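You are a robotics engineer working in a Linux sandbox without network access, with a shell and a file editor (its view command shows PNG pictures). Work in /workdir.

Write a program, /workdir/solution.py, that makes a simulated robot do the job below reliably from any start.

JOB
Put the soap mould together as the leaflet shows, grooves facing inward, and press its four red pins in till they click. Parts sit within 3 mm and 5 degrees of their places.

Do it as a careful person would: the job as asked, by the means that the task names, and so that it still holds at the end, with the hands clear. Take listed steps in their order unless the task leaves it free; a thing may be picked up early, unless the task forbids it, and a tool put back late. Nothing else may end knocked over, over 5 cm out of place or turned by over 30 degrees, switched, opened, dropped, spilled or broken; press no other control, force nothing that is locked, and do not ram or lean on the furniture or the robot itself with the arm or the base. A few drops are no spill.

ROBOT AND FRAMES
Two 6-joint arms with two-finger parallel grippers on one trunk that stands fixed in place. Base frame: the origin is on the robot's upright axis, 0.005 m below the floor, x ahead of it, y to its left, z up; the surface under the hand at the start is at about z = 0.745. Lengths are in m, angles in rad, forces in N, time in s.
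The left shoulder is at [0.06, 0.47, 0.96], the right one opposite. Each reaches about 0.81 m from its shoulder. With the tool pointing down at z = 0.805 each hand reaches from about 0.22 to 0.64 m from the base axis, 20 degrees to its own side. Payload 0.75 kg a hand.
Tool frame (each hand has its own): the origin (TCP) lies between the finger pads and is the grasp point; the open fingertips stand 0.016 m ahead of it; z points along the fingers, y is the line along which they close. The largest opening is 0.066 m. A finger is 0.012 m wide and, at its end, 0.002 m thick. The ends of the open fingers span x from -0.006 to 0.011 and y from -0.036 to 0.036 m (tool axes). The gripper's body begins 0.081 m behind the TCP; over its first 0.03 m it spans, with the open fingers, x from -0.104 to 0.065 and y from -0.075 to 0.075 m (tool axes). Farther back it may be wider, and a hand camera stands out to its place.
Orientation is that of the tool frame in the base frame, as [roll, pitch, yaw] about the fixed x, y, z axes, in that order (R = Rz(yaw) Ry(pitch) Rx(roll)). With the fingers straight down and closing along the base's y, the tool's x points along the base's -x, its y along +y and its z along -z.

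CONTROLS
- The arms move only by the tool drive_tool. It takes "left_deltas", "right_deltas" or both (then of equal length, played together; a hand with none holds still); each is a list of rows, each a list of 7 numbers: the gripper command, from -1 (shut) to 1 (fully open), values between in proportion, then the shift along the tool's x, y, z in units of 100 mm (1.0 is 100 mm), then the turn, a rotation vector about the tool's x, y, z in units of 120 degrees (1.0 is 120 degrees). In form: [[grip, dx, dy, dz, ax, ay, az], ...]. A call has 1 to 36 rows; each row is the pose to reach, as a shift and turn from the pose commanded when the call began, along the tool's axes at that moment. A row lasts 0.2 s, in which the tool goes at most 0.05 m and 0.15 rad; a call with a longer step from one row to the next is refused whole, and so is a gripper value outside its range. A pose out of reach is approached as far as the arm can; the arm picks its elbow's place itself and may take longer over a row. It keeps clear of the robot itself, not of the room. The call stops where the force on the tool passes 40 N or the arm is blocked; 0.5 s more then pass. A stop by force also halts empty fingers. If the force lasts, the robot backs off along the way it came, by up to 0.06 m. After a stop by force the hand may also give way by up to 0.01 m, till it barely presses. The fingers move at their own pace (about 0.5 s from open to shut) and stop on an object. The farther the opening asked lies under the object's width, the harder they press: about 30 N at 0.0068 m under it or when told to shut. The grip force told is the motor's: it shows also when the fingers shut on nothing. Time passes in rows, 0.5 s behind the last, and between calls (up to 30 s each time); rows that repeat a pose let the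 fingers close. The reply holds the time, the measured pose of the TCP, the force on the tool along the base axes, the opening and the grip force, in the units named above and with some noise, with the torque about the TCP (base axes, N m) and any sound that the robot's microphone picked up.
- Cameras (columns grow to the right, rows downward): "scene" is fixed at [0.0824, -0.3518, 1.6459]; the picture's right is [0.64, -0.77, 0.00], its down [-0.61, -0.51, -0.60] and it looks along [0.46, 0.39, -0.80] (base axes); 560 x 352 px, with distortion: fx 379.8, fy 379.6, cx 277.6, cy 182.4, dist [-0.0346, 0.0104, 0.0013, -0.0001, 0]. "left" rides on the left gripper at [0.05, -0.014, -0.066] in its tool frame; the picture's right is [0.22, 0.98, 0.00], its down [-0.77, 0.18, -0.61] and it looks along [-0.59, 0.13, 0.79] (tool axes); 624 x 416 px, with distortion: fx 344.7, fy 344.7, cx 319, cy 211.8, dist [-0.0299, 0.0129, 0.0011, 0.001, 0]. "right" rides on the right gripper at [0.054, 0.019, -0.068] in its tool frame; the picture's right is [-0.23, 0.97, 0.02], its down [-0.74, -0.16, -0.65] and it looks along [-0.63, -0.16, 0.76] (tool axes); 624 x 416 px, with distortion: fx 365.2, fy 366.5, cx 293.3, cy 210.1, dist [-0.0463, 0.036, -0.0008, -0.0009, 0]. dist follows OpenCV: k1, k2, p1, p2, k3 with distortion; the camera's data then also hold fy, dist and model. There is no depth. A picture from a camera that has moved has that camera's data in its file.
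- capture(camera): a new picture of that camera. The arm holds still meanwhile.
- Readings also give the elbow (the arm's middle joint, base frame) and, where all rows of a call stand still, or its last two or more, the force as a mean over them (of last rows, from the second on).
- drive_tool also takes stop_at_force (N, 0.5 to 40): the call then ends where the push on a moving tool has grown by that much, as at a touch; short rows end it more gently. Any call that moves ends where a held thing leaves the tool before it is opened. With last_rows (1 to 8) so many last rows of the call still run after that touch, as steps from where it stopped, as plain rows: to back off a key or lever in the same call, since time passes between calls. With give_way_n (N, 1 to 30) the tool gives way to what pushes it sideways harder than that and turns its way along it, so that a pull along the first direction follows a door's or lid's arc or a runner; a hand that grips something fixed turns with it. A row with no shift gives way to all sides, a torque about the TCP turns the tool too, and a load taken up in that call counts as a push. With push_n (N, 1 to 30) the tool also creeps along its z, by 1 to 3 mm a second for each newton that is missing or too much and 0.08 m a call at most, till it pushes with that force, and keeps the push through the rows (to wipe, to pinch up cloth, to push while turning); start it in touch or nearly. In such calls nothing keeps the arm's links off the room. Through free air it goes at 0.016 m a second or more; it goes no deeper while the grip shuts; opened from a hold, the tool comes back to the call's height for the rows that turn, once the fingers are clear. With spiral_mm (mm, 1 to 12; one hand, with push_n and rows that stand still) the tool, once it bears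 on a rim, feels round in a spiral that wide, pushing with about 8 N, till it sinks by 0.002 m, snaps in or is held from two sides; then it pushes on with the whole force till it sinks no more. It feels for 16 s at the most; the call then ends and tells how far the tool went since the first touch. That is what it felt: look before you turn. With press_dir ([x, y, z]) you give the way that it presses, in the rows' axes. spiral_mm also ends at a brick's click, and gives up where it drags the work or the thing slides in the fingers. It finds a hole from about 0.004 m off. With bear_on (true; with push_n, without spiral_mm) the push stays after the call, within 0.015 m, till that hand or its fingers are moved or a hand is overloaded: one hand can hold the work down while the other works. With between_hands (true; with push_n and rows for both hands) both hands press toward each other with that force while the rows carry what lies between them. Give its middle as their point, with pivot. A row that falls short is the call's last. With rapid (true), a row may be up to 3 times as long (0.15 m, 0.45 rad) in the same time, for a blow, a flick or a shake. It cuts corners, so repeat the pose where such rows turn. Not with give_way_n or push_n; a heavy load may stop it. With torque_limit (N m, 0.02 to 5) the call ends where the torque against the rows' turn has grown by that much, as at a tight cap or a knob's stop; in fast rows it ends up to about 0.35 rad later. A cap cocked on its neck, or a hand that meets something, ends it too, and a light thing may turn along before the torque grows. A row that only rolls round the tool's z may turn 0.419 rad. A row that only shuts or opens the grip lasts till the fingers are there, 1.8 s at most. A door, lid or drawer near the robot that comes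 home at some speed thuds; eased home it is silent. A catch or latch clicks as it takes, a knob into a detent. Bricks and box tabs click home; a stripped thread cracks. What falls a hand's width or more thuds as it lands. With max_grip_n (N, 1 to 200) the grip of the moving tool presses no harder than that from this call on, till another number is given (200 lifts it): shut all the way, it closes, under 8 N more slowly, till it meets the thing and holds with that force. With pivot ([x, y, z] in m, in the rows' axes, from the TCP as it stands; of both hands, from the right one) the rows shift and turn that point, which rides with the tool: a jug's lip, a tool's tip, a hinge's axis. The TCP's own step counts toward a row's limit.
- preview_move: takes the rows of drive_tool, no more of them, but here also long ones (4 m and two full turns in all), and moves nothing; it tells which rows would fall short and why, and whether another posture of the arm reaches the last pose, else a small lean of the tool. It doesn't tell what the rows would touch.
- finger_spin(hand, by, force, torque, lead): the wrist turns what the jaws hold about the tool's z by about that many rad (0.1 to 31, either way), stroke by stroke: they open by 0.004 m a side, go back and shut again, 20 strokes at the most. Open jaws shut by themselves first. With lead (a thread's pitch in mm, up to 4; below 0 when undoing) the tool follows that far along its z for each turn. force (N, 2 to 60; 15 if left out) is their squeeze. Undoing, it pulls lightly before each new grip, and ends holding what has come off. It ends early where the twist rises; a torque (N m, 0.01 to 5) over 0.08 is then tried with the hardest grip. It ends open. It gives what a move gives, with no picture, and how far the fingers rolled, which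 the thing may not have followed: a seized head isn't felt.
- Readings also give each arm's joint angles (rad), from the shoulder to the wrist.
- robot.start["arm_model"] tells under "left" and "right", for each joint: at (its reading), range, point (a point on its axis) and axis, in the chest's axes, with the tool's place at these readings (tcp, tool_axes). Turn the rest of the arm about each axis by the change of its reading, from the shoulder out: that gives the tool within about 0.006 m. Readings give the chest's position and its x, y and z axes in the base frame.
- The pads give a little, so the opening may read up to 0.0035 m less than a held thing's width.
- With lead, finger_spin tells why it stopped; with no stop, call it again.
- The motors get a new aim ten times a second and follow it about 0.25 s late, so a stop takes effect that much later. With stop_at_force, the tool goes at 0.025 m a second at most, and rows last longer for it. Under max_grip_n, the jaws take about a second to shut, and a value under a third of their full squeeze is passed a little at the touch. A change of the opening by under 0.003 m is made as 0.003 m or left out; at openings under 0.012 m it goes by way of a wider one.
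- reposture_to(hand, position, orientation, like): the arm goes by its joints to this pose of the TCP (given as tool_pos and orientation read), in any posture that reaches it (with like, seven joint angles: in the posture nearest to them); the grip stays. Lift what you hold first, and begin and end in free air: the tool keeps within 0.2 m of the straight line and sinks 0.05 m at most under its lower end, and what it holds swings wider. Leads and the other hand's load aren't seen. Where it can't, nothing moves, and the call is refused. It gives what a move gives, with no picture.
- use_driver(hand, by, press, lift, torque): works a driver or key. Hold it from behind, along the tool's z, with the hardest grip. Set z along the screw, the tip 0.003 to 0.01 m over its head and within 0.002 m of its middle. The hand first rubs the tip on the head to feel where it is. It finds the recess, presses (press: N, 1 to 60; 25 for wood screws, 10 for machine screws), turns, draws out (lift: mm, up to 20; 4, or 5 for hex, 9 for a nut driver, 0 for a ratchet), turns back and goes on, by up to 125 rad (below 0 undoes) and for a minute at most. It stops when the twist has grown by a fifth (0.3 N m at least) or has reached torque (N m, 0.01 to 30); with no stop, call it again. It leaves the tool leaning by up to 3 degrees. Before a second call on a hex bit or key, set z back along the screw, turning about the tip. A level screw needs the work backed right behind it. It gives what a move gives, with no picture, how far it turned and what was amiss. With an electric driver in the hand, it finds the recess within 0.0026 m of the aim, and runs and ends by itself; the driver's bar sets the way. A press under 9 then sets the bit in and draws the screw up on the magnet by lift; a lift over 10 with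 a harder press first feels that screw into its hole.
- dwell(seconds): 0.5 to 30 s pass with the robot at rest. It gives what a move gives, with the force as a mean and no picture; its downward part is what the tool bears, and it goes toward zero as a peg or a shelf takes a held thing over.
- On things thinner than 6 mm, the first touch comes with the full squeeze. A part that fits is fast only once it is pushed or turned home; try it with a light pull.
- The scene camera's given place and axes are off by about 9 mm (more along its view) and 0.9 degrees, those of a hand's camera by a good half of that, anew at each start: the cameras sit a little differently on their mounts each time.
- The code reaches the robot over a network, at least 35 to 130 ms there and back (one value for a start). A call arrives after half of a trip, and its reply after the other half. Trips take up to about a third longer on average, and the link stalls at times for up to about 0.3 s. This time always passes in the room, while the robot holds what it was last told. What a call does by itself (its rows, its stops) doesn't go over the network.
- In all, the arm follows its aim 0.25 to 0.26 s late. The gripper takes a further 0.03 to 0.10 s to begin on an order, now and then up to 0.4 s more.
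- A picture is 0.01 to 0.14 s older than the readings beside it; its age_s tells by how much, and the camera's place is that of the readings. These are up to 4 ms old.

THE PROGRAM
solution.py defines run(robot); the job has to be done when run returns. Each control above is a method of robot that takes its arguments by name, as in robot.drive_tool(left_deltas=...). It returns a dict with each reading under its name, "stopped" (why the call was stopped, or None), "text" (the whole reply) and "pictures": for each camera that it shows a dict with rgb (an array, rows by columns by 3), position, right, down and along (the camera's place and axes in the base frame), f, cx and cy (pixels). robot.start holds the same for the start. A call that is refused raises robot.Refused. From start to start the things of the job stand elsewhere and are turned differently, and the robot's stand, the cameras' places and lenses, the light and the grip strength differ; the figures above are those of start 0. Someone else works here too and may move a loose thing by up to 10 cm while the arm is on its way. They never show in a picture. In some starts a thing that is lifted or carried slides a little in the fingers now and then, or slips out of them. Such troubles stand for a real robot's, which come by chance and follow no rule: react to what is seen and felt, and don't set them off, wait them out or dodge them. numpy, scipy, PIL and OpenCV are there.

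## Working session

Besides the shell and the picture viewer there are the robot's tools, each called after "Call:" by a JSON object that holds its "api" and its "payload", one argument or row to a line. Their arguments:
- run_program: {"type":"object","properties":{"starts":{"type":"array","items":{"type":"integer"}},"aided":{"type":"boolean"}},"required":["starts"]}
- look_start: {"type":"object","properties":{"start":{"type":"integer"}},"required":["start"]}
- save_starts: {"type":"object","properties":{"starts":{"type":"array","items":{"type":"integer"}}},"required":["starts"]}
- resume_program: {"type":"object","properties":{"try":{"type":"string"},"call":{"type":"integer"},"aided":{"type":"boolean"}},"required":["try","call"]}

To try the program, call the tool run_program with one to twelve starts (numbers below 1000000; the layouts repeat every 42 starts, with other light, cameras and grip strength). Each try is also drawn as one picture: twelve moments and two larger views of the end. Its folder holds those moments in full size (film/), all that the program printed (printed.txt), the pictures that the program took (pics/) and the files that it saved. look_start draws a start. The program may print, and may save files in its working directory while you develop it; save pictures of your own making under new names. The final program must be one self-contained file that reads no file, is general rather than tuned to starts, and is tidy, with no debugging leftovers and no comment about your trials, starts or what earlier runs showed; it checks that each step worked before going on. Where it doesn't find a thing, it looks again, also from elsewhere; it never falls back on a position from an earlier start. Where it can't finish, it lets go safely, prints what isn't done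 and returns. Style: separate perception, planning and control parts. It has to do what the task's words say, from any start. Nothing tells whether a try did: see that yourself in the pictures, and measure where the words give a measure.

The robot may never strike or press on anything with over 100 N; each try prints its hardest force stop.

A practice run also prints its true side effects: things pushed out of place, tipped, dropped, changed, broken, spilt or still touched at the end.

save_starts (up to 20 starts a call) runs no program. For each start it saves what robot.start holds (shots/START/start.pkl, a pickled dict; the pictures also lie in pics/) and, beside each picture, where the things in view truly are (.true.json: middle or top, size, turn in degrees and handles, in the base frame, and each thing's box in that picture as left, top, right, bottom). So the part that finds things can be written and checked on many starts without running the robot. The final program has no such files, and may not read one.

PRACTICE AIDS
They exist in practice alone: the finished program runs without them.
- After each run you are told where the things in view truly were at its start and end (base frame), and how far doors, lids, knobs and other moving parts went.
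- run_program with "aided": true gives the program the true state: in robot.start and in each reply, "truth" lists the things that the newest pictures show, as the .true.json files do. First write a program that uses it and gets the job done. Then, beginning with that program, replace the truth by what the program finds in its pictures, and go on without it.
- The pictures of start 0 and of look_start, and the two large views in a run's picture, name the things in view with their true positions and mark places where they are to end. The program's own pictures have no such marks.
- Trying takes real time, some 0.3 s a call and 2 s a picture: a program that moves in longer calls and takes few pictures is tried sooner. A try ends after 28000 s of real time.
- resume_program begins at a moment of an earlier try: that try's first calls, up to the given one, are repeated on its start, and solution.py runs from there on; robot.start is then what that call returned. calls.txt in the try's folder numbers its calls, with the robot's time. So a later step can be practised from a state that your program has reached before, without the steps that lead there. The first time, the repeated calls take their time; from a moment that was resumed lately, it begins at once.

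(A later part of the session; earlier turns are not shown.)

```bash
cd /workdir && cat src/h_*
```

```text
# ==================================================================================================
# Planning: grasps, and the route of a part from the table to its seat
# ==================================================================================================

HOVER = 0.06  # how far over a grasp or a seat the straight moves begin
STAND_OFF = 0.006  # how far from a part a push begins
HAND_OVER_COST, PUT_DOWN_COST = 4.0, 4.5
LEANS = np.array([0, 4, 7, 10, 13]) * DEG  # a long wall let go at such a lean settles upright
SHAFT_HOLDS = 32, 22  # where a pin may be taken by its shaft, in mm from its point
FINGER_LEVELS = np.array([16, 12, 8, 4, 0, -5, -10, -16, -23, -32, -42, -52]) * MM


@dataclass
class Grasps:
    """Ways to hold a part: the TCP's poses in the part's frame, the widths gripped, and costs."""
    poses: np.ndarray
    widths: np.ndarray
    costs: np.ndarray

    def __getitem__(self, index):
        return Grasps(self.poses[index], self.widths[index], self.costs[index])


def bar_grasps(part):
    """Grasps over any long edge or face of a wall or divider, tilted along its length."""
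    size_x, size_y, size_z = part.size
    places = span(size_x / 2 - (0.032 if "wall" in part.kind else 0.014), 0.014)
    tilts = -41, -35, -27, -15, 0, 15, 27, 35, 41
    across = grid(places, tilts, (0, 180), [0], (0.021, 0.014), [size_y], [size_z])
    below = grid(span(0.04, 0.04), (-50, -25, 0, 25, 50), (0, 180), [180], [0.015], [size_y], [size_z])
    flat = grid(span(0.04, 0.04), (-20, 0, 20), (0, 180), (-90, 90), [min(size_y, 0.011)], [size_z], [size_y])
    place, tilt, flip, roll, depth, width, height = np.vstack([across, below, flat]).T
    poses = (shift(place, 0, size_z / 2) @ turn("x", roll * DEG) @ shift(z=height / 2 - depth)
             @ turn("y", np.pi + tilt * DEG) @ turn("z", flip * DEG) @ shift(z=-FINGERTIP))
    lever = 0.055 if "wall" in part.kind else 0.06
    return Grasps(poses, width, (place / lever) ** 2 + (tilt / 50) ** 2 + 0.7 * (depth < 0.02))


def pin_grasps(part):
    """Grasps on the head, which serve to set the pin, and on the shaft, which serve to pass it on."""
    heights = np.array([PIN_LENGTH - HEAD_LENGTH / 2, *SHAFT_HOLDS]) * MM * part.scale
    height, tilt, flip, roll = grid(heights, (0, 25, 40, 48, 54, 60, 72, 85, 100, 115, 130), (0, 180),
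                                    (0, 90, 180, 270)).T
    head = height == heights[0]
    poses = (shift(z=height) @ turn("z", roll * DEG) @ turn("y", np.pi + tilt * DEG) @ turn("z", flip * DEG)
             @ shift(z=np.where(head, 0.005, 0.0035) - FINGERTIP))
    return Grasps(poses, 2 * np.where(head, HEAD_RADIUS, PIN_RADIUS) * MM * part.scale, 1.0 * ~head)


def grasps_of(part):
    return pin_grasps(part) if part.kind == "pin" else bar_grasps(part)


def grasp_of(arm):
    """The grasp by which an arm holds its load."""
    return Grasps(inverse(arm.hold)[None], np.array([arm.opening + 0.002]), np.zeros(1))


def shortage(value, enough, least):
    """A cost that grows to 1 as a value falls from enough to the least that will do."""
    return np.where(value < least, np.inf, (np.maximum(enough - value, 0) / (enough - least)) ** 2)


def reach_costs(arm, tools, margin):
    """Costs of the postures for these tool poses and for hovering over them."""
    costs = [shortage(joint_margin(arm.solve(shift(z=z) @ tools)), 0.35, margin) for z in (0, HOVER + 0.03)]
    return 1.5 * np.maximum(*costs)


def stretch_costs(arm, tools):
    """Costs of fine work at these tool poses: the straighter the arm, the less sure its moves."""
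    return 28 * shortage(arm.solve(shift(z=0.03) @ tools)[..., 2], 1.1, 0.33)


def body_costs(bench, arm, tools, least, ignore=()):
    """Costs of coming near the robot's platform, or near the things with anything but the fingers."""
    centres, radii = arm.balls(arm.solve(tools), 0.025)
    body, to_platform = slice(2 * len(FINGER_BALLS), None), box_distance(centres, *PLATFORM) - radii
    gaps = np.minimum(bench.clearance(centres[:, body], radii[body], ignore), to_platform.min(1))
    return shortage(gaps, 0.022, least)


def lowest_tip(tools, openings):
    """The height of the lowest corner of the fingertips."""
    _, half_width, _, thickness = FINGER[0]
    up = tools[..., 2, :]
    return (up[..., 3] + FINGERTIP * up[..., 2] - half_width * np.abs(up[..., 0])
            - (openings / 2 + thickness) * np.abs(up[..., 1]))


def finger_room(bench, tools, openings, ignore, levels=FINGER_LEVELS):
    """How far the fingers stay from the things near them as they come straight down to these poses."""
    points = finger_points(0, levels).reshape(-1, 3)
    outward = np.outer(np.repeat([0.5, -0.5], len(points) // 2), [0, 1, 0])
    points = apply(tools, points + openings[:, None, None] * outward)
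    points = np.concatenate([points + [0, 0, z] for z in (0, 0.008, 0.02, 0.035)], 1)
    return bench.clearance(points, 0, ignore, table=False)


def pick_variants(part):
    """The poses, from where a part rests, into which the closing fingers may turn it; and their costs."""
    if part.kind == "pin":
        swivels, leans = np.vstack([grid([0], sorted(span(42, 7), key=abs)),
                                    grid((-20, 20, -35, 35), (0, -12, 12))]).T * DEG
        pivot = inverse(part.pose) @ shift(*apply(part.pose, [0, 0, np.mean(SHAFT_HOLDS) * MM]))
        rolls = turn("z", np.arctan2(part.pose[2, 1], part.pose[2, 0]) + leans)
        return pivot @ turn("z", swivels) @ inverse(pivot) @ rolls, 4 * np.abs(leans) + 15 * np.abs(swivels)
    leans = np.array([0, -8, 8, -15, 15, -22, 22] if "wall" in part.kind else [0, -4, 4, -8, 8]) * DEG
    pivot = shift(z=part.size[2] / 2) @ shift(*0.008 * part.pose[2, :3])
    return pivot @ turn("x", leans) @ inverse(pivot), 2 * (leans != 0) + (leans / (8 * DEG)) ** 2


def pick_openings(bench, part, tools, widths):
    """For each grasp, the opening that best clears the part and its neighbours, and a cost."""
    margins, costs = np.array([0.007, 0.005, 0.0035, 0.0025]), []
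    if part.kind == "pin":  # only its shaft swivels surely
        skew = np.abs(tools[:, :3, 1] @ part.pose[:3, 2])
        barred, widths = (skew > 0.1) & (widths > 0.01), widths + 0.026 * skew
    else:
        barred, widths = False, widths + 0.012 * np.abs(tools[:, 2, 1])
    for margin in margins:
        tips = finger_room(bench, tools, widths + 2 * margin, [part], FINGER_LEVELS[:1])
        flanks = finger_room(bench, tools, widths + 2 * margin, [part])
        costs.append(3 * shortage(margin, 0.007, 0.002) + 4 * shortage(tips, 0.006, 0)
                     + 6 * shortage(flanks, 0.004, -0.003 if part.kind == "pin" else -0.009))
    return widths + 2 * margins[np.argmin(costs, 0)], np.where(barred, np.inf, np.min(costs, 0))


def pick_costs(bench, arm, part, grasps):
    """Costs (variants x grasps) of picking a part up; a variant is tried only where it may be better."""
    variants, extras = pick_variants(part)
    table = np.full((len(variants), len(grasps.poses)), np.inf)
    for k, (variant, extra) in enumerate(zip(variants, extras)):
        tools = part.pose @ variant @ grasps.poses
        costs = extra + reach_costs(arm, tools, 0.1) + shortage(-np.abs(tools[:, 2, 1]), -0.1, -0.75)
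        costs += 3 * shortage(lowest_tip(tools, grasps.widths + 0.008) - bench.table, 0.001, -0.0045)
        if (left := costs < table.min(0)).any():
            costs[left] += body_costs(bench, arm, tools[left], 0.005)
        if (left := costs < table.min(0)).any():
            table[k, left] = costs[left] + pick_openings(bench, part, tools[left], grasps.widths[left])[1]
    return table


def seat_variants(part):
    """The poses, from its seat, in which a part may be let go; and their costs."""
    if part.kind == "long wall":
        edge = shift(y=part.size[1] / 2)
        off_liner = shift(y=-(0.1 + LINER[2] * np.tan(LEANS)) * MM)
        return off_liner @ edge @ turn("x", -LEANS) @ inverse(edge), (LEANS > 0) + (LEANS / (8 * DEG)) ** 2
    steps = {"short wall": 1, "pin": 24}.get(part.kind, 2)
    return turn("z", np.arange(steps) * 2 * np.pi / steps), np.zeros(steps)


def place_costs(bench, arm, part, index, grasps, margin=0.1):
    """Costs (variants x grasps) of setting a part into a seat."""
    variants, extra = seat_variants(part)
    proud = shift(z=0.006 * (part.kind == "pin"))
    tools = ((proud @ bench.seat_pose(part.kind, index) @ variants)[:, None] @ grasps.poses).reshape(-1, 4, 4)
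    costs = np.where(tools[:, 2, 2] < -0.35, np.repeat(extra, len(grasps.poses)) + 1 + tools[:, 2, 2], np.inf)
    if (left := np.isfinite(costs)).any():
        costs[left] += reach_costs(arm, tools[left], margin) + stretch_costs(arm, tools[left])
    if (left := np.isfinite(costs)).any():
        costs[left] += body_costs(bench, arm, tools[left], 0.06 * margin)
    if (left := np.isfinite(costs)).any():
        openings = np.tile(grasps.widths, len(variants))[left] + 0.012
        costs[left] += shortage(finger_room(bench, tools[left], openings, [part]), 0.008, 0.035 * margin)
    return costs.reshape(len(variants), -1)


def plan_press(bench, pin):
    """The arm, and its pose, with the edge of its shut fingertips on a pin's head."""
    azimuth, tilt, flip = grid(np.arange(0, 360, 15), np.arange(8, 62, 4), (0, 180)).T * DEG
    tools = (shift(*pin.top) @ turn("z", azimuth) @ turn("y", np.pi - tilt)
             @ shift(-FINGER[0, 1], 0, -FINGERTIP) @ turn("z", flip))
    home = shift(z=-bench.misses(pin)[0, 2]) @ tools
    costs = np.array([reach_costs(arm, tools, 0.08) + body_costs(bench, arm, home, 0.004, [pin])
                      + 2 * tilt ** 2 + bench.whim(len(tools)) for arm in bench.arms])
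    if not np.isfinite(costs.min()):
        raise Setback("no hand reaches the pin's head")
    hand, k = np.unravel_index(costs.argmin(), costs.shape)
    return bench.arms[hand], tools[k]


def plan_push(bench, part, spots, step):
    """The arm, and its pose, with its shut fingertips against one of some spots to push a part; or None."""
    azimuth, tilt, roll = grid(np.arange(0, 360, 15), np.arange(12, 56, 7), np.arange(0, 360, 20)).T * DEG
    attitudes = turn("z", azimuth) @ turn("y", np.pi - tilt) @ turn("z", roll)
    corners = apply(attitudes, finger_points(0, FINGER_LEVELS[:1]).reshape(-1, 3))
    foremost = corners[range(len(corners)), (corners @ step).argmax(1)]
    tools = np.vstack([shift(*(spot - foremost).T) @ attitudes for spot in spots])
    flanks = finger_points(0, FINGER_LEVELS[3:]).reshape(-1, 3)
    gaps = part.distance(apply(tools, np.r_[flanks, flanks * [0, 1, 1]])).min(1)
    tools, gaps = tools[gaps > 0.001], gaps[gaps > 0.001]
    costs = shortage(gaps, 0.003, 0.001) + 2 * (1 + tools[:, 2, 2]) + bench.whim(len(tools))
    for way in (step, -STAND_OFF * unit(step)):
        costs += shortage(finger_room(bench, shift(*way) @ tools, 0 * gaps, [part]), 0.006, 0.002)
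    costs = np.array([costs + reach_costs(arm, tools, 0.08) + 0.2 * stretch_costs(arm, tools)
                      + body_costs(bench, arm, tools, 0.006) for arm in bench.arms])
    hand, k = np.unravel_index(costs.argmin(), costs.shape)
    note(" push plan", costs.min(), hand, tools[k, :3, 2], tools[k, :3, 1])  #DBG
    return (bench.arms[hand], tools[k]) if np.isfinite(costs.min()) else None


def helpful_pushes(bench, wall):
    """Pushes that may make a short wall drop home: how much each does, the part, its spots, way and length."""
    mates = [part for part in bench.mould if part.kind == "long wall"]
    proper, actual = bench.crossings(wall.kind, wall.seat, (LAP, "long wall"))
    along, across, sunk = apply(inverse(wall.pose), actual).T / wall.scale / MM
    sides, lodged = np.sign(along), sunk < 3
    overhangs, misses = CORNER_Y - np.abs(along), bench.misses(wall) / MM
    splays = ((actual - proper) * unit(proper - proper.mean(0))).sum(1) / MM
    note(" STUCK", "overhang", overhangs, "across", across, "sunk", sunk, "splay", splays)  #DBG
    for k, (mate, side) in enumerate(zip(mates, sides)):
        if lodged.any():
            room = overhangs[k] + splays[k] + LINER_PLAY + NOTCH_PLAY
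            end = [[side * wall.shape.high[0] / MM, 0, 18 + sunk[k] * 0.8]]
            yield min(side * (sides * overhangs)[lodged].mean(), room), wall, end, [-side, 0, 0], room
        if lodged[k]:
            room, end = splays[k] + LINER_PLAY, np.sign(apply(inverse(mate.pose), actual[k])[0])
            spots = grid(end * np.array([88, 132]), [-WALL_THICKNESS / 2], [14])
            yield min(-overhangs[k], room), mate, spots, [0, 1, 0], room
        on_liner = 2 < LAP - sunk[k] < 7
        for way in (-1, 1) if lodged[k] else (-1,) if on_liner else ():
            need = way * across[k] if lodged[k] else misses[int(side > 0), 1] + 0.5
            spots = grid(side * np.array([56, 100]), [-way * WALL_THICKNESS / 2], [12 if lodged[k] else 24])
            yield need - 0.5 * lodged.any(), wall, spots, [0, way, 0], max(need, 0.5)


def plan_coax(bench, wall):
    """The arm, its pose at the touch, the part and the step of the push that is likeliest to help."""
    pushes = list(helpful_pushes(bench, wall))
    merits = [push[0] + 0.4 * wall.pushes * bench.dice.random() for push in pushes]
    for k in np.argsort(merits)[::-1]:
        _, part, spots, way, distance = pushes[k]
        step = unit(part.pose[:3, :3] @ way * [1, 1, 0]) * (distance + min(0.8 + 0.3 * wall.pushes, 2)) * MM
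        note(" COAX", np.array(merits), part.kind, np.array(way), distance)  #DBG
        if plan := plan_push(bench, part, apply(part.pose, np.multiply(spots, MM * part.scale)), step):
            return *plan, part, step
    raise Setback("the short wall is stuck")


def meeting_poses(bench, part):
    """Poses between the arms at which a part may change hands."""
    angles = grid(np.arange(0, 360, 30), (-90, -45, 0, 45, 90), np.arange(0, 360, 45)) * DEG
    angles = angles[(np.abs(angles[:, 1]) < 1) | (angles[:, 2] == 0)]
    attitudes = turn("z", angles[:, 0]) @ turn("y", angles[:, 1]) @ turn("x", angles[:, 2])
    places = shift(*grid([0.38], (-0.07, 0.07), [bench.table + 0.17]).T)
    return (places[:, None] @ attitudes @ shift(z=-part.size[2] / 2)).reshape(-1, 4, 4)


def meeting_costs(bench, arm, grasps, poses):
    """Costs (grasps x poses) of holding a part at meeting poses, and of drawing back from them."""
    tools = poses @ grasps.poses[:, None]
    costs = np.where(tools[..., 2, 2] < 0.15, 1 + tools[..., 2, 2], np.inf)
    for back in (0, HOVER):
        left = np.isfinite(costs)
        costs[left] += shortage(joint_margin(arm.solve(tools[left] @ shift(z=-back))), 0.5, 0.2)
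    hand, left = arm.hand_balls(0.04), np.isfinite(costs)
    lowest = (apply(tools[left], hand[:, :3])[..., 2] - hand[:, 3]).min(1)
    costs[left] += shortage(lowest - bench.table, 0.12, 0.06)
    return costs


def hand_over_costs(bench, part, giver, given, taken):
    """Costs (given x taken grasps) of passing a part to the other hand."""
    def hands(arm, grasps, back):
        balls = np.array([arm.hand_balls(width + 0.014) for width in grasps.widths])
        return apply(grasps.poses @ shift(z=-back), balls[..., :3]), balls[0, :, 3]

    poses, taker = meeting_poses(bench, part), bench.other(giver)
    coming = [hands(taker, taken, back) for back in np.linspace(0, HOVER, 4)]
    waiting, radii = hands(giver, given, 0)
    gaps = np.min([[gap_between((centres, radii), balls) for centres in waiting] for balls in coming], 0)
    taking = meeting_costs(bench, taker, taken, poses)
    best = np.array([(giving + taking).min(1) for giving in meeting_costs(bench, giver, given, poses)])
    return HAND_OVER_COST + 2 * shortage(gaps, 0.03, 0.008) + 0.3 * best


def plan_meeting(bench, giver, grasp):
    """The pose at which the giver is to hold its load out for the other hand to take it by a grasp."""
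    taker, poses = bench.other(giver), meeting_poses(bench, giver.load)
    held = grasp_of(giver)
    costs = meeting_costs(bench, giver, held, poses)[0] + meeting_costs(bench, taker, grasp[None], poses)[0]
    giving, taking = giver.solve(poses @ held.poses), taker.solve(poses @ grasp.poses)
    costs += 0.15 * (travel(giver.joints, giving) + travel(taker.joints, taking)) + 0.5 * (1 - poses[:, 2, 2])
    for k in np.argsort(costs)[:np.isfinite(costs).sum()]:
        balls = giver.balls(giving[k]), taker.balls(taking[k], grasp.widths + 0.014)
        free = min(bench.clearance(*giver.balls(giving[k], loaded=True)), bench.clearance(*balls[1]))
        if gap_between(*balls) > 0.004 and free > ELBOW_ROOM:
            return poses[k]
    raise Setback("the hands find no place to meet")


def resting_places(bench, part):
    """Poses in which a part may be put down on a free part of the table, and their costs."""
    x, y, yaw = grid(np.arange(0.26, 0.68, 0.05), np.arange(-0.42, 0.6, 0.06), np.arange(0, 360, 30)).T
    poses, balls = shift(x, y, bench.table) @ turn("z", yaw * DEG), part.balls()
    if part.kind == "pin":
        poses = poses @ shift(z=PIN_RADIUS * MM) @ turn("y", PIN_SLOPE - np.pi / 2)
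    gaps = bench.clearance(apply(poses, balls[:, :3]), balls[:, 3], table=False)
    insets = np.array([min(map(bench.inset, marks)) for marks in apply(poses, part.marks)])
    costs = 3 * shortage(gaps, 0.08, 0.025) + 3 * shortage(insets, 0.1, 0.04) + bench.whim(len(poses))
    best = np.argsort(costs)[:400]
    return poses[best], costs[best] + PUT_DOWN_COST


def table_costs(bench, arm, tools, widths):
    """Costs of holding a part by these tool poses while it rests on a free part of the table."""
    costs = 3 * shortage(lowest_tip(tools, widths + 0.008) - bench.table, 0.001, -0.003)
    costs += shortage(-tools[..., 2, 2], 0.7, 0.4)
    left = np.isfinite(costs)
    costs[left] += reach_costs(arm, tools[left], 0.1)
    return costs


def plan_put_down(bench, arm, poses, costs):
    """The cost and the tool's pose for putting its load down at the best of some resting places."""
    part, rolls = arm.load, np.arange(0, 360, 15 if arm.load.kind == "pin" else 90) * DEG
    if part.kind == "pin":
        variants, extra = turn("z", rolls), 0
    else:
        heights = np.abs(turn("x", rolls)[:, 2, :3]) @ part.size / 2
        variants = shift(z=heights) @ turn("x", rolls) @ shift(z=-heights[0])
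        extra = 30 * (rolls != 0) + 60 * ("divider" in part.kind)
    tools = poses[:, None] @ variants @ inverse(arm.hold)
    costs = costs[:, None] + extra + table_costs(bench, arm, tools, arm.opening)
    if (left := np.isfinite(costs)).any():
        costs[left] += body_costs(bench, arm, tools[left], 0.005)
    return costs.min(), tools.reshape(-1, 4, 4)[costs.argmin()]


def plan_lay_aside(bench, arm):
    """The tool's pose for putting down a load that is not wanted now."""
    cost, tool = plan_put_down(bench, arm, *resting_places(bench, arm.load))
    if not np.isfinite(cost):
        raise Setback(f"there is no room to put the {arm.load.kind} down")
    return tool


@dataclass
class Step:
    """The next thing to do with a part, and the cost of its whole route to a seat."""
    cost: float
    target: object  # a grasp, a pose of the tool or the index of a seat
    action: str
    arm: Arm
    part: Part


class Router:
    """Plans by which hands, grasps and halts on the table the parts of one kind go to their seats."""

    def __init__(self, bench, kind):
        self.bench, self.sample = bench, Part(kind, np.eye(4), bench.base.scale)
        grasps = grasps_of(self.sample)
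        self.grasps = {arm: grasps[arm.clears(self.sample, grasps.poses)] for arm in bench.arms}
        self.passes = {arm: hand_over_costs(bench, self.sample, arm, own, self.grasps[bench.other(arm)])
                       for arm, own in self.grasps.items()}

    def onward(self, index, places, handling):
        """The costs of going on to a seat: from each hand's grasps, and from each resting place."""
        bench, held, own = self.bench, {}, {}
        for arm, grasps in self.grasps.items():
            own[arm] = grasps.costs + 2 * bench.whim(len(grasps.costs))
            held[arm] = own[arm] + place_costs(bench, arm, self.sample, index, grasps).min(0)
        for arm in bench.arms * 3:
            resting = places + np.min([(handling[each] + held[each]).min(1) for each in bench.arms], 0)
            passed = (self.passes[arm] + held[bench.other(arm)]).min(1)
            halted = np.inf if "divider" in self.sample.kind else (handling[arm] + resting[:, None]).min(0)
            held[arm] = np.minimum(held[arm], own[arm] + np.minimum(passed, halted))
        return held, resting

    def steps_in_hand(self, arm, index, held, poses, resting):
        bench, part, other = self.bench, arm.load, self.bench.other(arm)
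        passed = hand_over_costs(bench, part, arm, grasp_of(arm), self.grasps[other])[0] + held[other]
        fitted = place_costs(bench, arm, part, index, grasp_of(arm), 0.03).min()
        return [Step(fitted + 2 * arm.failures ** 2, index, "fit", arm, part),
                Step(passed.min() + arm.failures ** 2, self.grasps[other][passed.argmin()], "hand over", arm, part),
                Step(*plan_put_down(bench, arm, poses, resting), "put down", arm, part)]

    def next_step(self, seats):
        """Shares the parts out among the open seats, and gives the step to begin with."""
        bench, kind, table = self.bench, self.sample.kind, []
        poses, places = resting_places(bench, self.sample)
        handling = {arm: table_costs(bench, arm, poses[:, None] @ grasps.poses, grasps.widths)
                    for arm, grasps in self.grasps.items()}
        onward = [self.onward(index, places, handling) for index in seats]
        for arm in [arm for arm in bench.arms if arm.load]:
            table.append([self.steps_in_hand(arm, index, held, poses, resting)
                          for index, (held, resting) in zip(seats, onward)])
        for part in [part for part in bench.loose if part.kind == kind]:
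            picks = {arm: pick_costs(bench, arm, part, grasps).min(0) for arm, grasps in self.grasps.items()}
            totals = [{arm: picks[arm] + held[arm] for arm in picks} for held, _ in onward]
            table.append([[Step(costs.min(), self.grasps[arm][costs.argmin()], "pick", arm, part)
                           for arm, costs in total.items()] for total in totals])
        table = [[min(steps, key=lambda step: step.cost) for steps in row] for row in table]
        costs = np.reshape([[min(step.cost, 999) for step in row] for row in table], (-1, len(seats)))
        note(" costs", costs)  #DBG
        ranked = [(table[j][k].action == "pick", k * ("long" in kind), costs[j, k], j, k)
                  for j, k in zip(*linear_sum_assignment(costs)) if costs[j, k] < 999]
        if not ranked or min(ranked)[0] and any(arm.load for arm in bench.arms):
            raise Setback(f"there is no way to put in a {kind}")
        *_, j, k = min(ranked)
        return table[j][k]


# ==================================================================================================
# Planning: making room, by drawing the base a little nearer or sliding the block off a pin
# ==================================================================================================

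DRAW_COST, SLIDE_COST = 3.0, 3.0
LEEWAY = 0.038  # how far either may end from where it stood
FRICTION_RADIUS = 0.15  # the distance from the base's middle at which the table's friction acts


def far_side_cost(bench):
    wall = Part("long wall", np.eye(4), bench.base.scale)
    grasps = grasps_of(wall)
    usable = [(arm, grasps[arm.clears(wall, grasps.poses)]) for arm in bench.arms]
    return min((place_costs(bench, arm, wall, 0, own) + own.costs).min() for arm, own in usable)


def drawn(base, hook, distance):
    """The base's pose after a point on it has been drawn some way toward the robot."""
    lever = np.array([-hook[1], hook[0]]) / FRICTION_RADIUS
    slide = np.linalg.solve(np.eye(2) + np.outer(lever, lever), [0, -distance])
    return base.pose @ shift(*slide) @ turn("z", lever @ slide / FRICTION_RADIUS)


def plan_hook(bench, arm, hook):
    """The tool's pose, and its cost, with the shut fingertips on the board just behind the liner."""
    azimuth, tilt, roll = grid(np.arange(-90, 91, 15), np.arange(15, 60, 5), np.arange(0, 360, 15)).T * DEG
    tools = turn("z", azimuth) @ turn("y", np.pi - tilt) @ turn("z", roll) @ shift(z=-FINGERTIP)
    tools = shift(*apply(bench.base.pose, hook + [0, 0.014, 0])) @ shift(z=-lowest_tip(tools, 0)) @ tools
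    costs = reach_costs(arm, tools, 0.1) + body_costs(bench, arm, tools, 0.008)
    costs += 8 * (tools[:, :3, 2] @ bench.base.pose[:3, 1]) ** 2
    return tools[costs.argmin()], costs.min()


def plan_draw(bench):
    """The arm, its pose, the point on the liner's far edge and the distance to draw it; or None."""
    base, pose = bench.base, bench.base.pose
    best, least = None, far_side_cost(bench)
    gaps = np.array([part.gap_to(base) for part in bench.loose])
    note("far side", least)  #DBG
    for along in span(0.09, 0.03) if least > DRAW_COST else ():
        hook = np.array([along, LINER[1] / 2 * MM, BOARD[2] * MM]) * base.scale
        tool, strain, arm = min(((*plan_hook(bench, arm, hook), arm) for arm in bench.arms), key=lambda plan: plan[1])
        for distance in np.arange(0.012, 0.06, 0.007):
            base.pose = drawn(base, hook, distance)
            stray = offset(base.pose, bench.homes["base"].pose)
            if length(stray[:2]) < LEEWAY and abs(stray[5]) < 20 * DEG:
                crowding = np.minimum(gaps, 0.012) - [part.gap_to(base) for part in bench.loose]
                cost = DRAW_COST + 0.2 * strain + far_side_cost(bench) + (crowding.max(initial=0) / 0.008) ** 2
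                if cost < least:
                    best, least = (arm, tool, hook, distance), cost
            base.pose = pose
    note("draw", least, *((best[0].side, best[1][:3, 2], best[2] / MM, best[3] / MM) if best else ()))  #DBG
    return best


def easiest_pick(bench, part):
    grasps = grasps_of(part)
    return min(pick_costs(bench, arm, part, grasps[arm.clears(part, grasps.poses)]).min() for arm in bench.arms)


def block_slides(bench, block):
    """The motions along the table that the block has room for, those that leave the pins freest first."""
    home = bench.homes.setdefault("block", Part("block", block.pose, block.scale))
    x, y, yaw = grid(span(0.04, 0.005), span(0.04, 0.005), span(0.16, 0.08)).T[:, None] * np.c_[0:1:4j]
    motions = shift(x, y) @ shift(*block.middle) @ turn("z", yaw) @ shift(*-block.middle)
    poses, costs = motions[-1] @ block.pose, 2 * np.hypot(x[-1], y[-1])
    insets = np.array([min(map(bench.inset, marks)) for marks in apply(np.r_[[block.pose], poses], block.marks)])
    free = (insets[1:] > min(insets[0], 0.03)) & (length(apply(motions[-1], block.middle) - home.middle) < LEEWAY)
    free &= np.abs(np.sin(yaw_of(poses) - yaw_of(home.pose))) < 0.3
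    for part in bench.resting:
        if part is not block and part.gap_to(block) < 0.09:
            balls = part.balls()
            gaps = block.distance(apply(inverse(motions) @ part.pose, balls[:, :3])) - balls[:, 3]
            free &= gaps.min((0, 2)) > min(gaps[0].min(), 0.007) - 0.001
            if part.kind == "pin":
                costs += shortage(gaps[-1], 0.05, -0.02).sum(1)
    return motions[-1, free][np.argsort(costs[free])]


def plan_slide(bench):
    """If the block makes a pin hard to take: the arm, the block, a grasp and the motion to slide it by."""
    for block in [part for part in bench.loose if part.kind == "block"]:
        near = [part for part in bench.loose if part.kind == "pin" and part.gap_to(block) < 0.03]
        if any(easiest_pick(bench, pin) > SLIDE_COST - 2 * bench.setbacks for pin in near):
            grasps = grasps_of(block)
            picks = [pick_costs(bench, arm, block, grasps)[0] + grasps.costs for arm in bench.arms]
            for motion in block_slides(bench, block)[:40]:
                tools = motion @ block.pose @ grasps.poses
                costs = np.add(picks, [body_costs(bench, arm, tools, 0.008) for arm in bench.arms])
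                costs += shortage(finger_room(bench, tools, grasps.widths + 0.008, [block]), 0.008, 0.002)
                if length(apply(motion, block.middle) - block.middle) < 0.008:
                    break
                if np.isfinite(costs.min()):
                    hand, k = np.unravel_index(costs.argmin(), costs.shape)
                    return bench.arms[hand], block, grasps[k], motion
    return None
```

```bash
cd /workdir && cat src/j_*
```

```text
# ==================================================================================================
# Control: looking, picking and handing over
# ==================================================================================================

PADS = shift(z=0.01)  # where a hand grips, from its TCP
TIP = (0, 0, FINGERTIP)
HAND_AIM = np.array([2, 1, 2, 55, 100, 40])  # tolerances for an open hand, in mm and mrad
GUIDED_AIM = np.array([0.35, 0.35, 0.9, 40, 25, 10])  # and for work among the parts of the mould


class Skills:
    def __init__(self, driver, bench):
        self.driver, self.bench = driver, bench

    def go(self, arm, posture):
        """Takes an arm to a posture through free air, sending the other one to rest if need be."""
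        other = self.bench.other(arm)
        crowded = gap_between(arm.balls(posture, loaded=True), other.balls()) < ELBOW_ROOM
        way = plan_transit(self.bench, arm, posture)
        if (crowded or way is None) and not other.load:
            if (away := plan_transit(self.bench, other, other.rest)) is not None:
                self.driver.transit(other, away)
                way = plan_transit(self.bench, arm, posture)
        if way is None:
            raise Setback(f"the {arm.side} arm finds no free way")
        self.driver.transit(arm, way)

    def stand_by(self, arm, postures, part=None):
        """Takes the free hand to where it can watch a part while the other arm takes some postures."""
        self.driver.jaws[arm] = arm.opening = FULL_OPENING
        self.go(arm, plan_watch(self.bench, arm, postures, part))

    def look(self, arm, target, distance, earlier=()):
        self.driver.jaws[arm] = arm.opening = FULL_OPENING
        self.go(arm, plan_look(self.bench, arm, target, distance, earlier))
        return self.driver.capture(arm)

    def reach(self, arm, goal, laxity):
        """Takes the open hand straight to a pose, to within some multiple of the usual tolerances."""
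        ran, touching = self.driver.glide(arm, goal, stop_at_force=20), self.driver.push[arm] > 5
        if not ran or touching and length(offset(arm.tool(), goal)[:3]) > 0.004:
            raise Setback(f"the {arm.side} hand met something")
        self.driver.hem_in(arm, touching)
        self.driver.settle(arm, PADS, goal @ PADS, laxity * HAND_AIM, tries=3)
        if length(offset(arm.tool() @ PADS, goal @ PADS)[:3]) > 0.008:
            raise Setback(f"the {arm.side} hand fell short")

    def rise(self, arm, height=HOVER):
        """Lifts the hand straight up by a height, or as far as the arm reaches."""
        goals = shift(z=np.linspace(0, height, 13)) @ arm.tool()
        self.driver.glide(arm, goals[np.cumprod(within_reach(arm, goals)).sum() - 1])

    def grip(self, arm, part, width):
        self.driver.set_jaws(arm, 0, rows=4)
        note(" grip", arm.opening / MM, width / MM, self.driver.reading[f"{arm.side}_gripper_force"])  #DBG
        if not max(width - 0.0055, EMPTY_OPENING) < arm.opening < width + 0.003:
            self.driver.set_jaws(arm, max(width, arm.opening) + 0.012)
            raise Setback(f"the {arm.side} hand missed the {part.kind}")
        arm.load, arm.hold, arm.failures = part, inverse(arm.tool()) @ part.pose, 0

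    def release(self, arm, room):
        arm.load = None
        self.driver.set_jaws(arm, min(arm.opening + room, FULL_OPENING), rows=3)
        self.driver.hem_in(arm, False)

    def take(self, arm, part, grasp):
        """Looks at a resting part twice, comes straight down on it and grips it."""
        driver, bench = self.driver, self.bench
        variant = pick_variants(part)[0][pick_costs(bench, arm, part, grasp[None]).argmin()]
        overview = self.look(arm, part.middle, 0.15 + 0.3 * part.size[0])
        if not track_part([overview], bench, part):
            raise Setback(f"the {part.kind} is not where it was")
        hovers = arm.solve(shift(z=HOVER + np.arange(4) * 0.02) @ part.pose @ variant @ grasp.poses)
        self.go(arm, hovers[np.minimum(bench.clearance(*arm.balls(hovers)), 0.008).argmax()])
        close_up = driver.capture(arm)
        if not track_part([overview, close_up], bench, part) or belied([close_up], bench, [part]):
            raise Setback(f"the {part.kind} has been moved")
        goal = part.pose @ variant @ grasp.poses
        driver.jaws[arm] = pick_openings(bench, part, goal[None], grasp.widths[None])[0][0]
        goal = shift(z=max(bench.table - lowest_tip(goal, driver.jaws[arm]) - 0.5 * MM, 0)) @ goal
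        self.reach(arm, shift(z=0.03) @ goal, 1.2)
        self.reach(arm, goal, 0.8)
        self.grip(arm, part, grasp.widths)
        arm.hold = arm.hold @ variant

    def pick(self, arm, part, grasp):
        self.take(arm, part, grasp)
        self.rise(arm, HOVER + 0.01)

    def slide(self, arm, part, grasp, motion):
        """Moves a part along the table without lifting it."""
        self.take(arm, part, grasp)
        try:
            self.driver.glide(arm, shift(z=0.001) @ motion @ arm.tool())
        finally:
            self.release(arm, 0.012)
        self.rise(arm)

    def hand_over(self, giver, grasp):
        driver, bench = self.driver, self.bench
        taker, part = bench.other(giver), giver.load
        self.go(giver, giver.solve(plan_meeting(bench, giver, grasp) @ inverse(giver.hold)))
        self.stand_by(taker, [giver.joints])
        views = [driver.capture(taker), driver.capture(giver)]
        find_load(views, bench, giver, carried=True)
        self.go(taker, taker.solve(part.pose @ grasp.poses @ shift(z=-HOVER)))
        views.append(driver.capture(taker))
        found = find_load(views, bench, giver)
        keep("hold", views, part, bench.parts)  #DBG
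        if not found:
            raise Setback(f"the {part.kind} cannot be made out in the {giver.side} hand")
        goal = part.pose @ grasp.poses
        driver.jaws[taker] = grasp.widths + 0.014
        try:
            self.reach(taker, goal @ shift(z=-0.03), 2)
            self.reach(taker, goal, 0.8)
            self.grip(taker, part, grasp.widths)
            self.release(giver, 0.018)
        finally:
            idle = giver if taker.load else taker
            driver.glide(idle, plan_retreat(bench, idle), LOADED_PACE)

    def put_down(self, arm, goal):
        driver, part = self.driver, arm.load
        self.go(arm, arm.solve(shift(z=HOVER + 0.02) @ goal))
        for height in (0.02, *np.arange(0.012, -0.011, -0.003)):
            if not driver.glide(arm, shift(z=height) @ goal) or driver.push[arm] > 3:
                break
        self.release(arm, 0.02)
        part.pose = goal @ arm.hold
        self.rise(arm)

    def press_home(self, pin):
        """Bears down on a pin with the shut fingertips, harder and harder till it clicks."""
        driver, bench = self.driver, self.bench
        arm, goal = plan_press(bench, pin)
        edge = apply(inverse(goal), pin.top)
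        driver.jaws[arm] = 0
        self.go(arm, arm.solve(shift(z=HOVER) @ goal))
        self.stand_by(bench.other(arm), [arm.joints, arm.solve(goal)], pin)
        self.inspect(pin)
        if pin.checked:
            return
        goal = shift(*pin.top - apply(goal, edge)) @ goal
        self.reach(arm, shift(z=0.006) @ goal, 0.7)
        driver.hem_in(arm)
        clicks, force, home = driver.clicks, 2, pin.top[2] - bench.misses(pin)[0, 2]
        point = apply(arm.tool(), edge)
        while driver.clicks == clicks and force < 36 and point[2] > home - 0.004:
            ran = driver.press(arm, point, np.r_[pin.top[:2], point[2] - 0.002], force)
            before, point = point, apply(arm.tool(), edge)
            note(" press", force, driver.push[arm], (point - np.r_[pin.top[:2], home]) / MM, np.array(driver.reading[f"{arm.side}_ft_force"]))  #DBG
            sunk = before[2] - point[2]
            force = max(force + 3 * (sunk < 0.0015) - 3 * (sunk > 0.004), 2) if ran else np.inf
        if driver.clicks > clicks and force < 36:  # the catch takes a little short of home
            driver.press(arm, point, np.r_[pin.top[:2], point[2] - 0.002], force)
        pin.checked = driver.clicks > clicks or abs(point[2] - home) < 0.0035
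        pin.pose = bench.seat_pose("pin", pin.seat) @ shift(z=0 if pin.checked else max(point[2] - home, 0))
        driver.press(arm, point, point + [0, 0, 0.006], -3)
        self.rise(arm)

    def coax_home(self, wall):
        """Gives a short wall that rests in the notches, or a wall under it, a push so that it drops home."""
        driver, bench = self.driver, self.bench
        arm, touch, part, step = plan_coax(bench, wall)
        contact, back = inverse(part.pose) @ touch, shift(*-STAND_OFF * unit(step))
        wall.pushes += 1
        driver.jaws[arm] = 0
        self.go(arm, arm.solve(shift(z=HOVER) @ back @ touch))
        self.stand_by(bench.other(arm), [arm.joints, arm.solve(touch)], wall)
        self.inspect(wall)
        if wall.checked:
            return
        touch = part.pose @ contact
        self.reach(arm, shift(z=0.03) @ back @ touch, 1.5)
        self.reach(arm, shift(z=0.002) @ back @ touch, 1)
        goal = shift(*step) @ shift(z=-0.4 * length(step)) @ touch  # sinking, so as not to hold the wall up
        driver.hem_in(arm)
        driver.glide(arm, goal, CREEPING_PACE)
        for _ in range(2):
            point = apply(arm.tool(), TIP)
            note(" pushed", (point - apply(goal, TIP)) @ unit(step) / MM, (point - apply(goal, TIP)) / MM, np.array(driver.reading[f"{arm.side}_ft_force"]))  #DBG
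            if (left := apply(goal, TIP) - point) @ unit(step) > 0.8 * MM:
                driver.trim(arm, point, np.r_[left, 0, 0, 0], gauge(wall.pose, GUIDED_AIM), may_turn=False)
        note(" pushed", (apply(arm.tool(), TIP) - apply(goal, TIP)) @ unit(step) / MM, np.array(driver.reading[f"{arm.side}_ft_force"]))  #DBG
        driver.glide(arm, back @ arm.tool())
        self.rise(arm)
        self.inspect(wall)
        if not wall.checked and wall.pushes % 5 == 0:
            raise Setback("the short wall does not drop home")

    def inspect(self, part):
        """Measures where a part that has been let go in the mould has come to rest."""
        bench = self.bench
        views = [self.driver.capture(arm) for arm in bench.arms]
        found = find_seated(views, bench, part)
        keep("placed", views, part, bench.parts)  #DBG
        if found:
            track_mould(views, bench)
            bench.judge(part)
        if not found or part.seat is None:
            raise Setback(f"the {part.kind} does not sit in its place")

    def draw_base(self, arm, tool, hook, distance):
        """Hooks the shut fingers behind the liner and draws the base toward the robot."""
        driver, base = self.driver, self.bench.base
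        way, fingers = -base.pose[:3, 1], finger_points(0, np.linspace(FINGERTIP, 0, 17)).reshape(-1, 3)
        low = apply(inverse(base.pose) @ tool, fingers) - hook
        slack = low[low[:, 2] < LINER[2] * MM, 1].min()
        driver.jaws[arm] = 0
        self.go(arm, arm.solve(shift(z=HOVER) @ tool))
        self.reach(arm, shift(z=0.01) @ tool, 1.5)
        driver.glide(arm, shift(z=-0.004) @ tool)
        for aim in np.arange(0.004, slack + distance + 0.04, 0.004):
            ran = driver.drag(arm, shift(*aim * way) @ shift(z=-0.008) @ tool)
            moved = arm.tool()[:3, 3] - tool[:3, 3]
            note(" drag", aim / MM, moved @ base.pose[:3, :3] / MM, np.array(driver.reading[f"{arm.side}_ft_force"]))  #DBG
            if not ran or moved @ way > slack + distance - 0.003:
                break
        base.pose = drawn(base, hook, moved @ way - slack)
        self.rise(arm)


# ==================================================================================================
# Control: setting a part into its seat while the other hand's camera watches
# ==================================================================================================

OVER, UNDER = 0.0022, 0.0028  # how far over a gate a part is centred, and how far under it is then sent
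STEP_DOWN = 0.005  # so little that a part which is caught bears only a few newtons
FLOOR, LEDGE = (0.0, "base"), (LAP, "base")  # the seat and the notches' floor, taken as gates
HEAD_START = 0.005  # by which one end of a bar goes in before the other
LODGING = 5  # mm by which a short wall is set toward the robot, so that the notches guide and bear it
AIR_AIM = np.array([2, 2, 2, 15, 8, 3.5])  # tolerances for a bar in free air, in mm and mrad
PIN_AIM = np.array([2, 2, 2, 14, 14, 200])


class Fitting:
    """One hand's work of setting its load into a seat.

    The part is turned only in free air; among the other parts it is guided by pure shifts.
    """

    def __init__(self, skills, arm, index):
        self.skills, self.driver, self.bench = skills, skills.driver, skills.bench
        self.arm, self.part, self.index = arm, arm.load, index
        self.gates = GATES[self.part.kind][:1 if self.part.kind == "short wall" else None]
        self.catches = dict.fromkeys([*self.gates, FLOOR, LEDGE], 0)  # how often it was caught at each
        self.seen = False  # whether the part has been made out since it was carried
        self.choose_variant(0)
        self.aim_at(self.gates[0])

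    def choose_variant(self, reluctance):
        arm, variants = self.arm, seat_variants(self.part)[0]
        costs = place_costs(self.bench, arm, self.part, self.index, grasp_of(arm), 0.03)[:, 0]
        costs += reluctance * travel(arm.joints, arm.solve(self.seat @ variants @ inverse(arm.hold)))
        if not np.isfinite(costs.min()):
            raise Setback(f"the {self.part.kind} has slid too far in the fingers")
        self.variant = variants[costs.argmin()]

    def aim_at(self, gate):
        """Aims at a gate: clear of the liner, and elsewhere a little otherwise after each catch."""
        count = self.catches[gate]
        spiral = 0.15 * count * np.array([np.cos(2.4 * count), np.sin(2.4 * count)])
        self.aside = MM * np.array([0, -0.7 - 0.5 * min(count, 4)] if gate[1] == "base" else spiral)
        if self.part.kind == "short wall":
            sideways = -1.4 if gate == LEDGE else 0.35 * (-1) ** count * ((count % 7 + 1) // 2)
            self.aside = MM * np.array([-LODGING * SEATS["short wall"][self.index][1, 0], sideways])
        self.gate, self.level = gate, gate[0] * MM * self.part.scale

    @property
    def seat(self):
        return self.bench.seat_pose(self.part.kind, self.index)

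    def goal(self, height, tilt=0.0):
        """Where the part should be with its lower end at a height over the gate."""
        height += self.level + abs(tilt) * CORNER_Y * MM
        berth = self.bench.berth(self.part.kind, self.index, self.gate)
        return berth @ shift(*self.aside, height) @ turn("y", tilt) @ self.variant

    def leads(self):
        """The part's points that are to pass the gate, and their ways to where they are to pass it."""
        passing = self.seat @ shift(*self.aside, self.level) @ self.variant
        proper, actual = self.bench.crossings(self.part.kind, self.index, self.gate)
        points = apply(self.part.pose @ inverse(passing), proper)
        return points, actual - points

    def heights(self):
        return -self.leads()[1][:, 2]

    def pending(self):
        """Which of these points are not through: still over the gate, or gone down beside it."""
        astray = np.abs(self.leads()[1] @ self.seat[:3, :2]) / MM
        return (self.heights() > -1.2 * MM) | (astray > (8, 2.5 if "divider" in self.part.kind else 8)).any(1)

    def watch(self):
        """Measures the part and the mould anew; tells whether the part was made out."""
        views = [self.driver.capture(arm) for arm in self.bench.arms]
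        found = find_load(views, self.bench, self.arm, carried=not self.seen)
        self.seen |= found
        keep("watch", views, self.part, self.bench.parts)  #DBG
        track_mould(views, self.bench, self.arm if found else None)
        note(" AT", self.level / MM, -self.leads()[1] @ self.seat[:3, :3] / MM, "push", self.driver.push[self.arm], "" if found else "BLIND")  #DBG
        keep("watch", views, self.part, self.bench.parts)  #DBG
        return found

    def approach(self):
        arm, watcher = self.arm, self.bench.other(self.arm)
        heights = OVER, -self.level, HOVER + 0.015 - self.level
        postures = [arm.solve(self.goal(height) @ inverse(arm.hold)) for height in heights]
        self.skills.go(arm, postures[-1])
        self.skills.stand_by(watcher, postures)
        self.watch()
        self.choose_variant(1.0)

    def slant(self):
        """The tilt that sends one end ahead: that which is farther from the hand."""
        if self.part.kind in ("pin", "long wall"):
            return 0.0
        side = -np.copysign(1, (self.variant @ inverse(self.arm.hold) @ PADS)[0, 3])
        return side * HEAD_START / length(np.subtract(*self.leads()[0]))

    def line_up(self):
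        """Turns the part to suit its seat while it sinks through free air, the joints' play taken up."""
        arm, driver = self.arm, self.driver
        driver.hem_in(arm, False)
        for laxity in (1, 1.3, 1.8):
            tilt, tolerances = self.slant(), laxity * (PIN_AIM if self.part.kind == "pin" else AIR_AIM)
            for height in (0.036, 0.024):
                driver.glide(arm, self.goal(height, tilt) @ inverse(arm.hold))
            if not self.watch():
                raise Setback(f"the {self.part.kind} cannot be made out in the {arm.side} hand")
            for height in np.linspace(self.heights().min() - 0.003, 0.008, 5):
                if driver.settle(arm, arm.hold, self.goal(height, self.slant()), tolerances, tries=1):
                    return

    def guide(self, height, leading=slice(None), force=2, trims=4):
        """Shifts the part till its leading points are a height over the gate, or under it, or it bears."""
        def wanted():
            ways = self.leads()[1][leading]
            return np.r_[ways.mean(0)[:2], height + (ways[:, 2].min() if height < 0 else ways[:, 2].max())]

        for extra in range(-int(abs(wanted()[2]) / STEP_DOWN), trims + 1):
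            point, way, extra = self.leads()[0][leading].mean(0), wanted(), max(extra, 0)
            centred = length(way[:2]) < (0.4 + 0.06 * extra) * MM
            if way[2] > -1 * MM if height < 0 else centred and abs(way[2]) < 1.5 * MM:
                break
            way[2] = np.clip(way[2] - 0.6 * MM * extra * (height < 0), -STEP_DOWN, 2 * STEP_DOWN)
            self.driver.hem_in(self.arm, self.gate != self.gates[0] or self.heights().min() + way[2] < 1.5 * MM)
            self.driver.trim(self.arm, point, np.r_[way, 0, 0, 0], gauge(self.seat, GUIDED_AIM), may_turn=False)
            note("  guide", height / MM, -self.leads()[1] @ self.seat[:3, :3] / MM, self.driver.push[self.arm])  #DBG
            lag = self.leads()[0][leading, 2].mean() - point[2] - way[2]
            if lag > 1.5 * MM and self.driver.push[self.arm] > force:
                break

    def thread(self, gate):
        """Takes the part through a gate, its lower end first; tells whether the way down is open."""
        first = gate == self.gates[0]
        self.aim_at(gate)
        for _ in range(4):
            pending, heights = self.pending(), self.heights()
            if not pending.any():
                break
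            leading = pending & ((heights < heights[pending].min() + 0.0025) | (gate[1] == "base"))
            if not 0.8 * MM < heights[leading].min() < 0.006:
                self.guide(0.005, leading, trims=0)
                self.watch()
            self.guide(OVER, leading, trims=7)
            for depth in (UNDER, 1.6 * UNDER):  # farther, if it is too near the gate to tell
                self.guide(-min(depth, self.level), leading, force=2 if first and pending.all() else 3.5)
                self.watch()
                if not -2 * MM < self.heights()[leading].max() < -0.6 * MM:
                    break
            if self.pending()[leading].any():
                note("CAUGHT", self.part.kind, self.index, self.gate[0], leading, self.pending())  #DBG
                self.catches[gate] += 1
                if first and self.pending().all() or abs(self.part.pose[2, 0]) > 0.07:
                    return False
            self.aim_at(gate)
        note("THROUGH", self.part.kind, self.index, self.gate[0], self.pending(), "attempt", self.catches[gate])  #DBG
        return not self.pending().any()

    def go_in(self):
        for _ in range(7):
            self.line_up()
            if all(self.thread(gate) for gate in self.gates):
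                return
            self.aim_at(self.gates[0])
            self.guide(0.005, trims=0)
        raise Setback(f"the {self.part.kind} does not go in")

    def set_down(self):
        if self.part.kind == "pin":  # it would jam if it were held all the way
            return self.guide(0.012 - self.level)
        if self.part.kind == "short wall":  # it finds its laps best by its own weight
            self.aim_at(LEDGE)
            return self.guide(OVER)
        self.aim_at(FLOOR)
        if self.part.kind != "long wall":
            self.aside = np.zeros(2)
            return self.guide(-0.1 * MM, force=5)
        for inward in (0.15 * MM, 0.8 * MM):  # till an end lies against the liner
            self.aside = np.array([0, inward])
            self.guide(0)
            self.watch()
            gaps = self.leads()[1] @ self.seat[:3, 1] - inward
            if gaps.min() < 0 or gaps.max() < 0.8 * MM:
                break

    def let_go(self):
        part = self.part
        self.skills.release(self.arm, 0.026 if part.kind == "long wall" else 0.014)
        part.pose, part.seat = part.pose @ inverse(self.variant), self.index
        self.skills.rise(self.arm)

    def perform(self):
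        self.approach()
        checkpoint(self.skills.job, "over")  #DBG
        try:
            self.go_in()
            self.set_down()
        except Setback:
            self.aim_at(self.gates[0])
            if not self.pending().any():  # to lift it now could carry other parts along
                self.let_go()
            raise
        self.let_go()
        if self.part.kind != "pin":
            self.driver.set_jaws(self.arm, FULL_OPENING, rows=1)
            self.skills.inspect(self.part)
```

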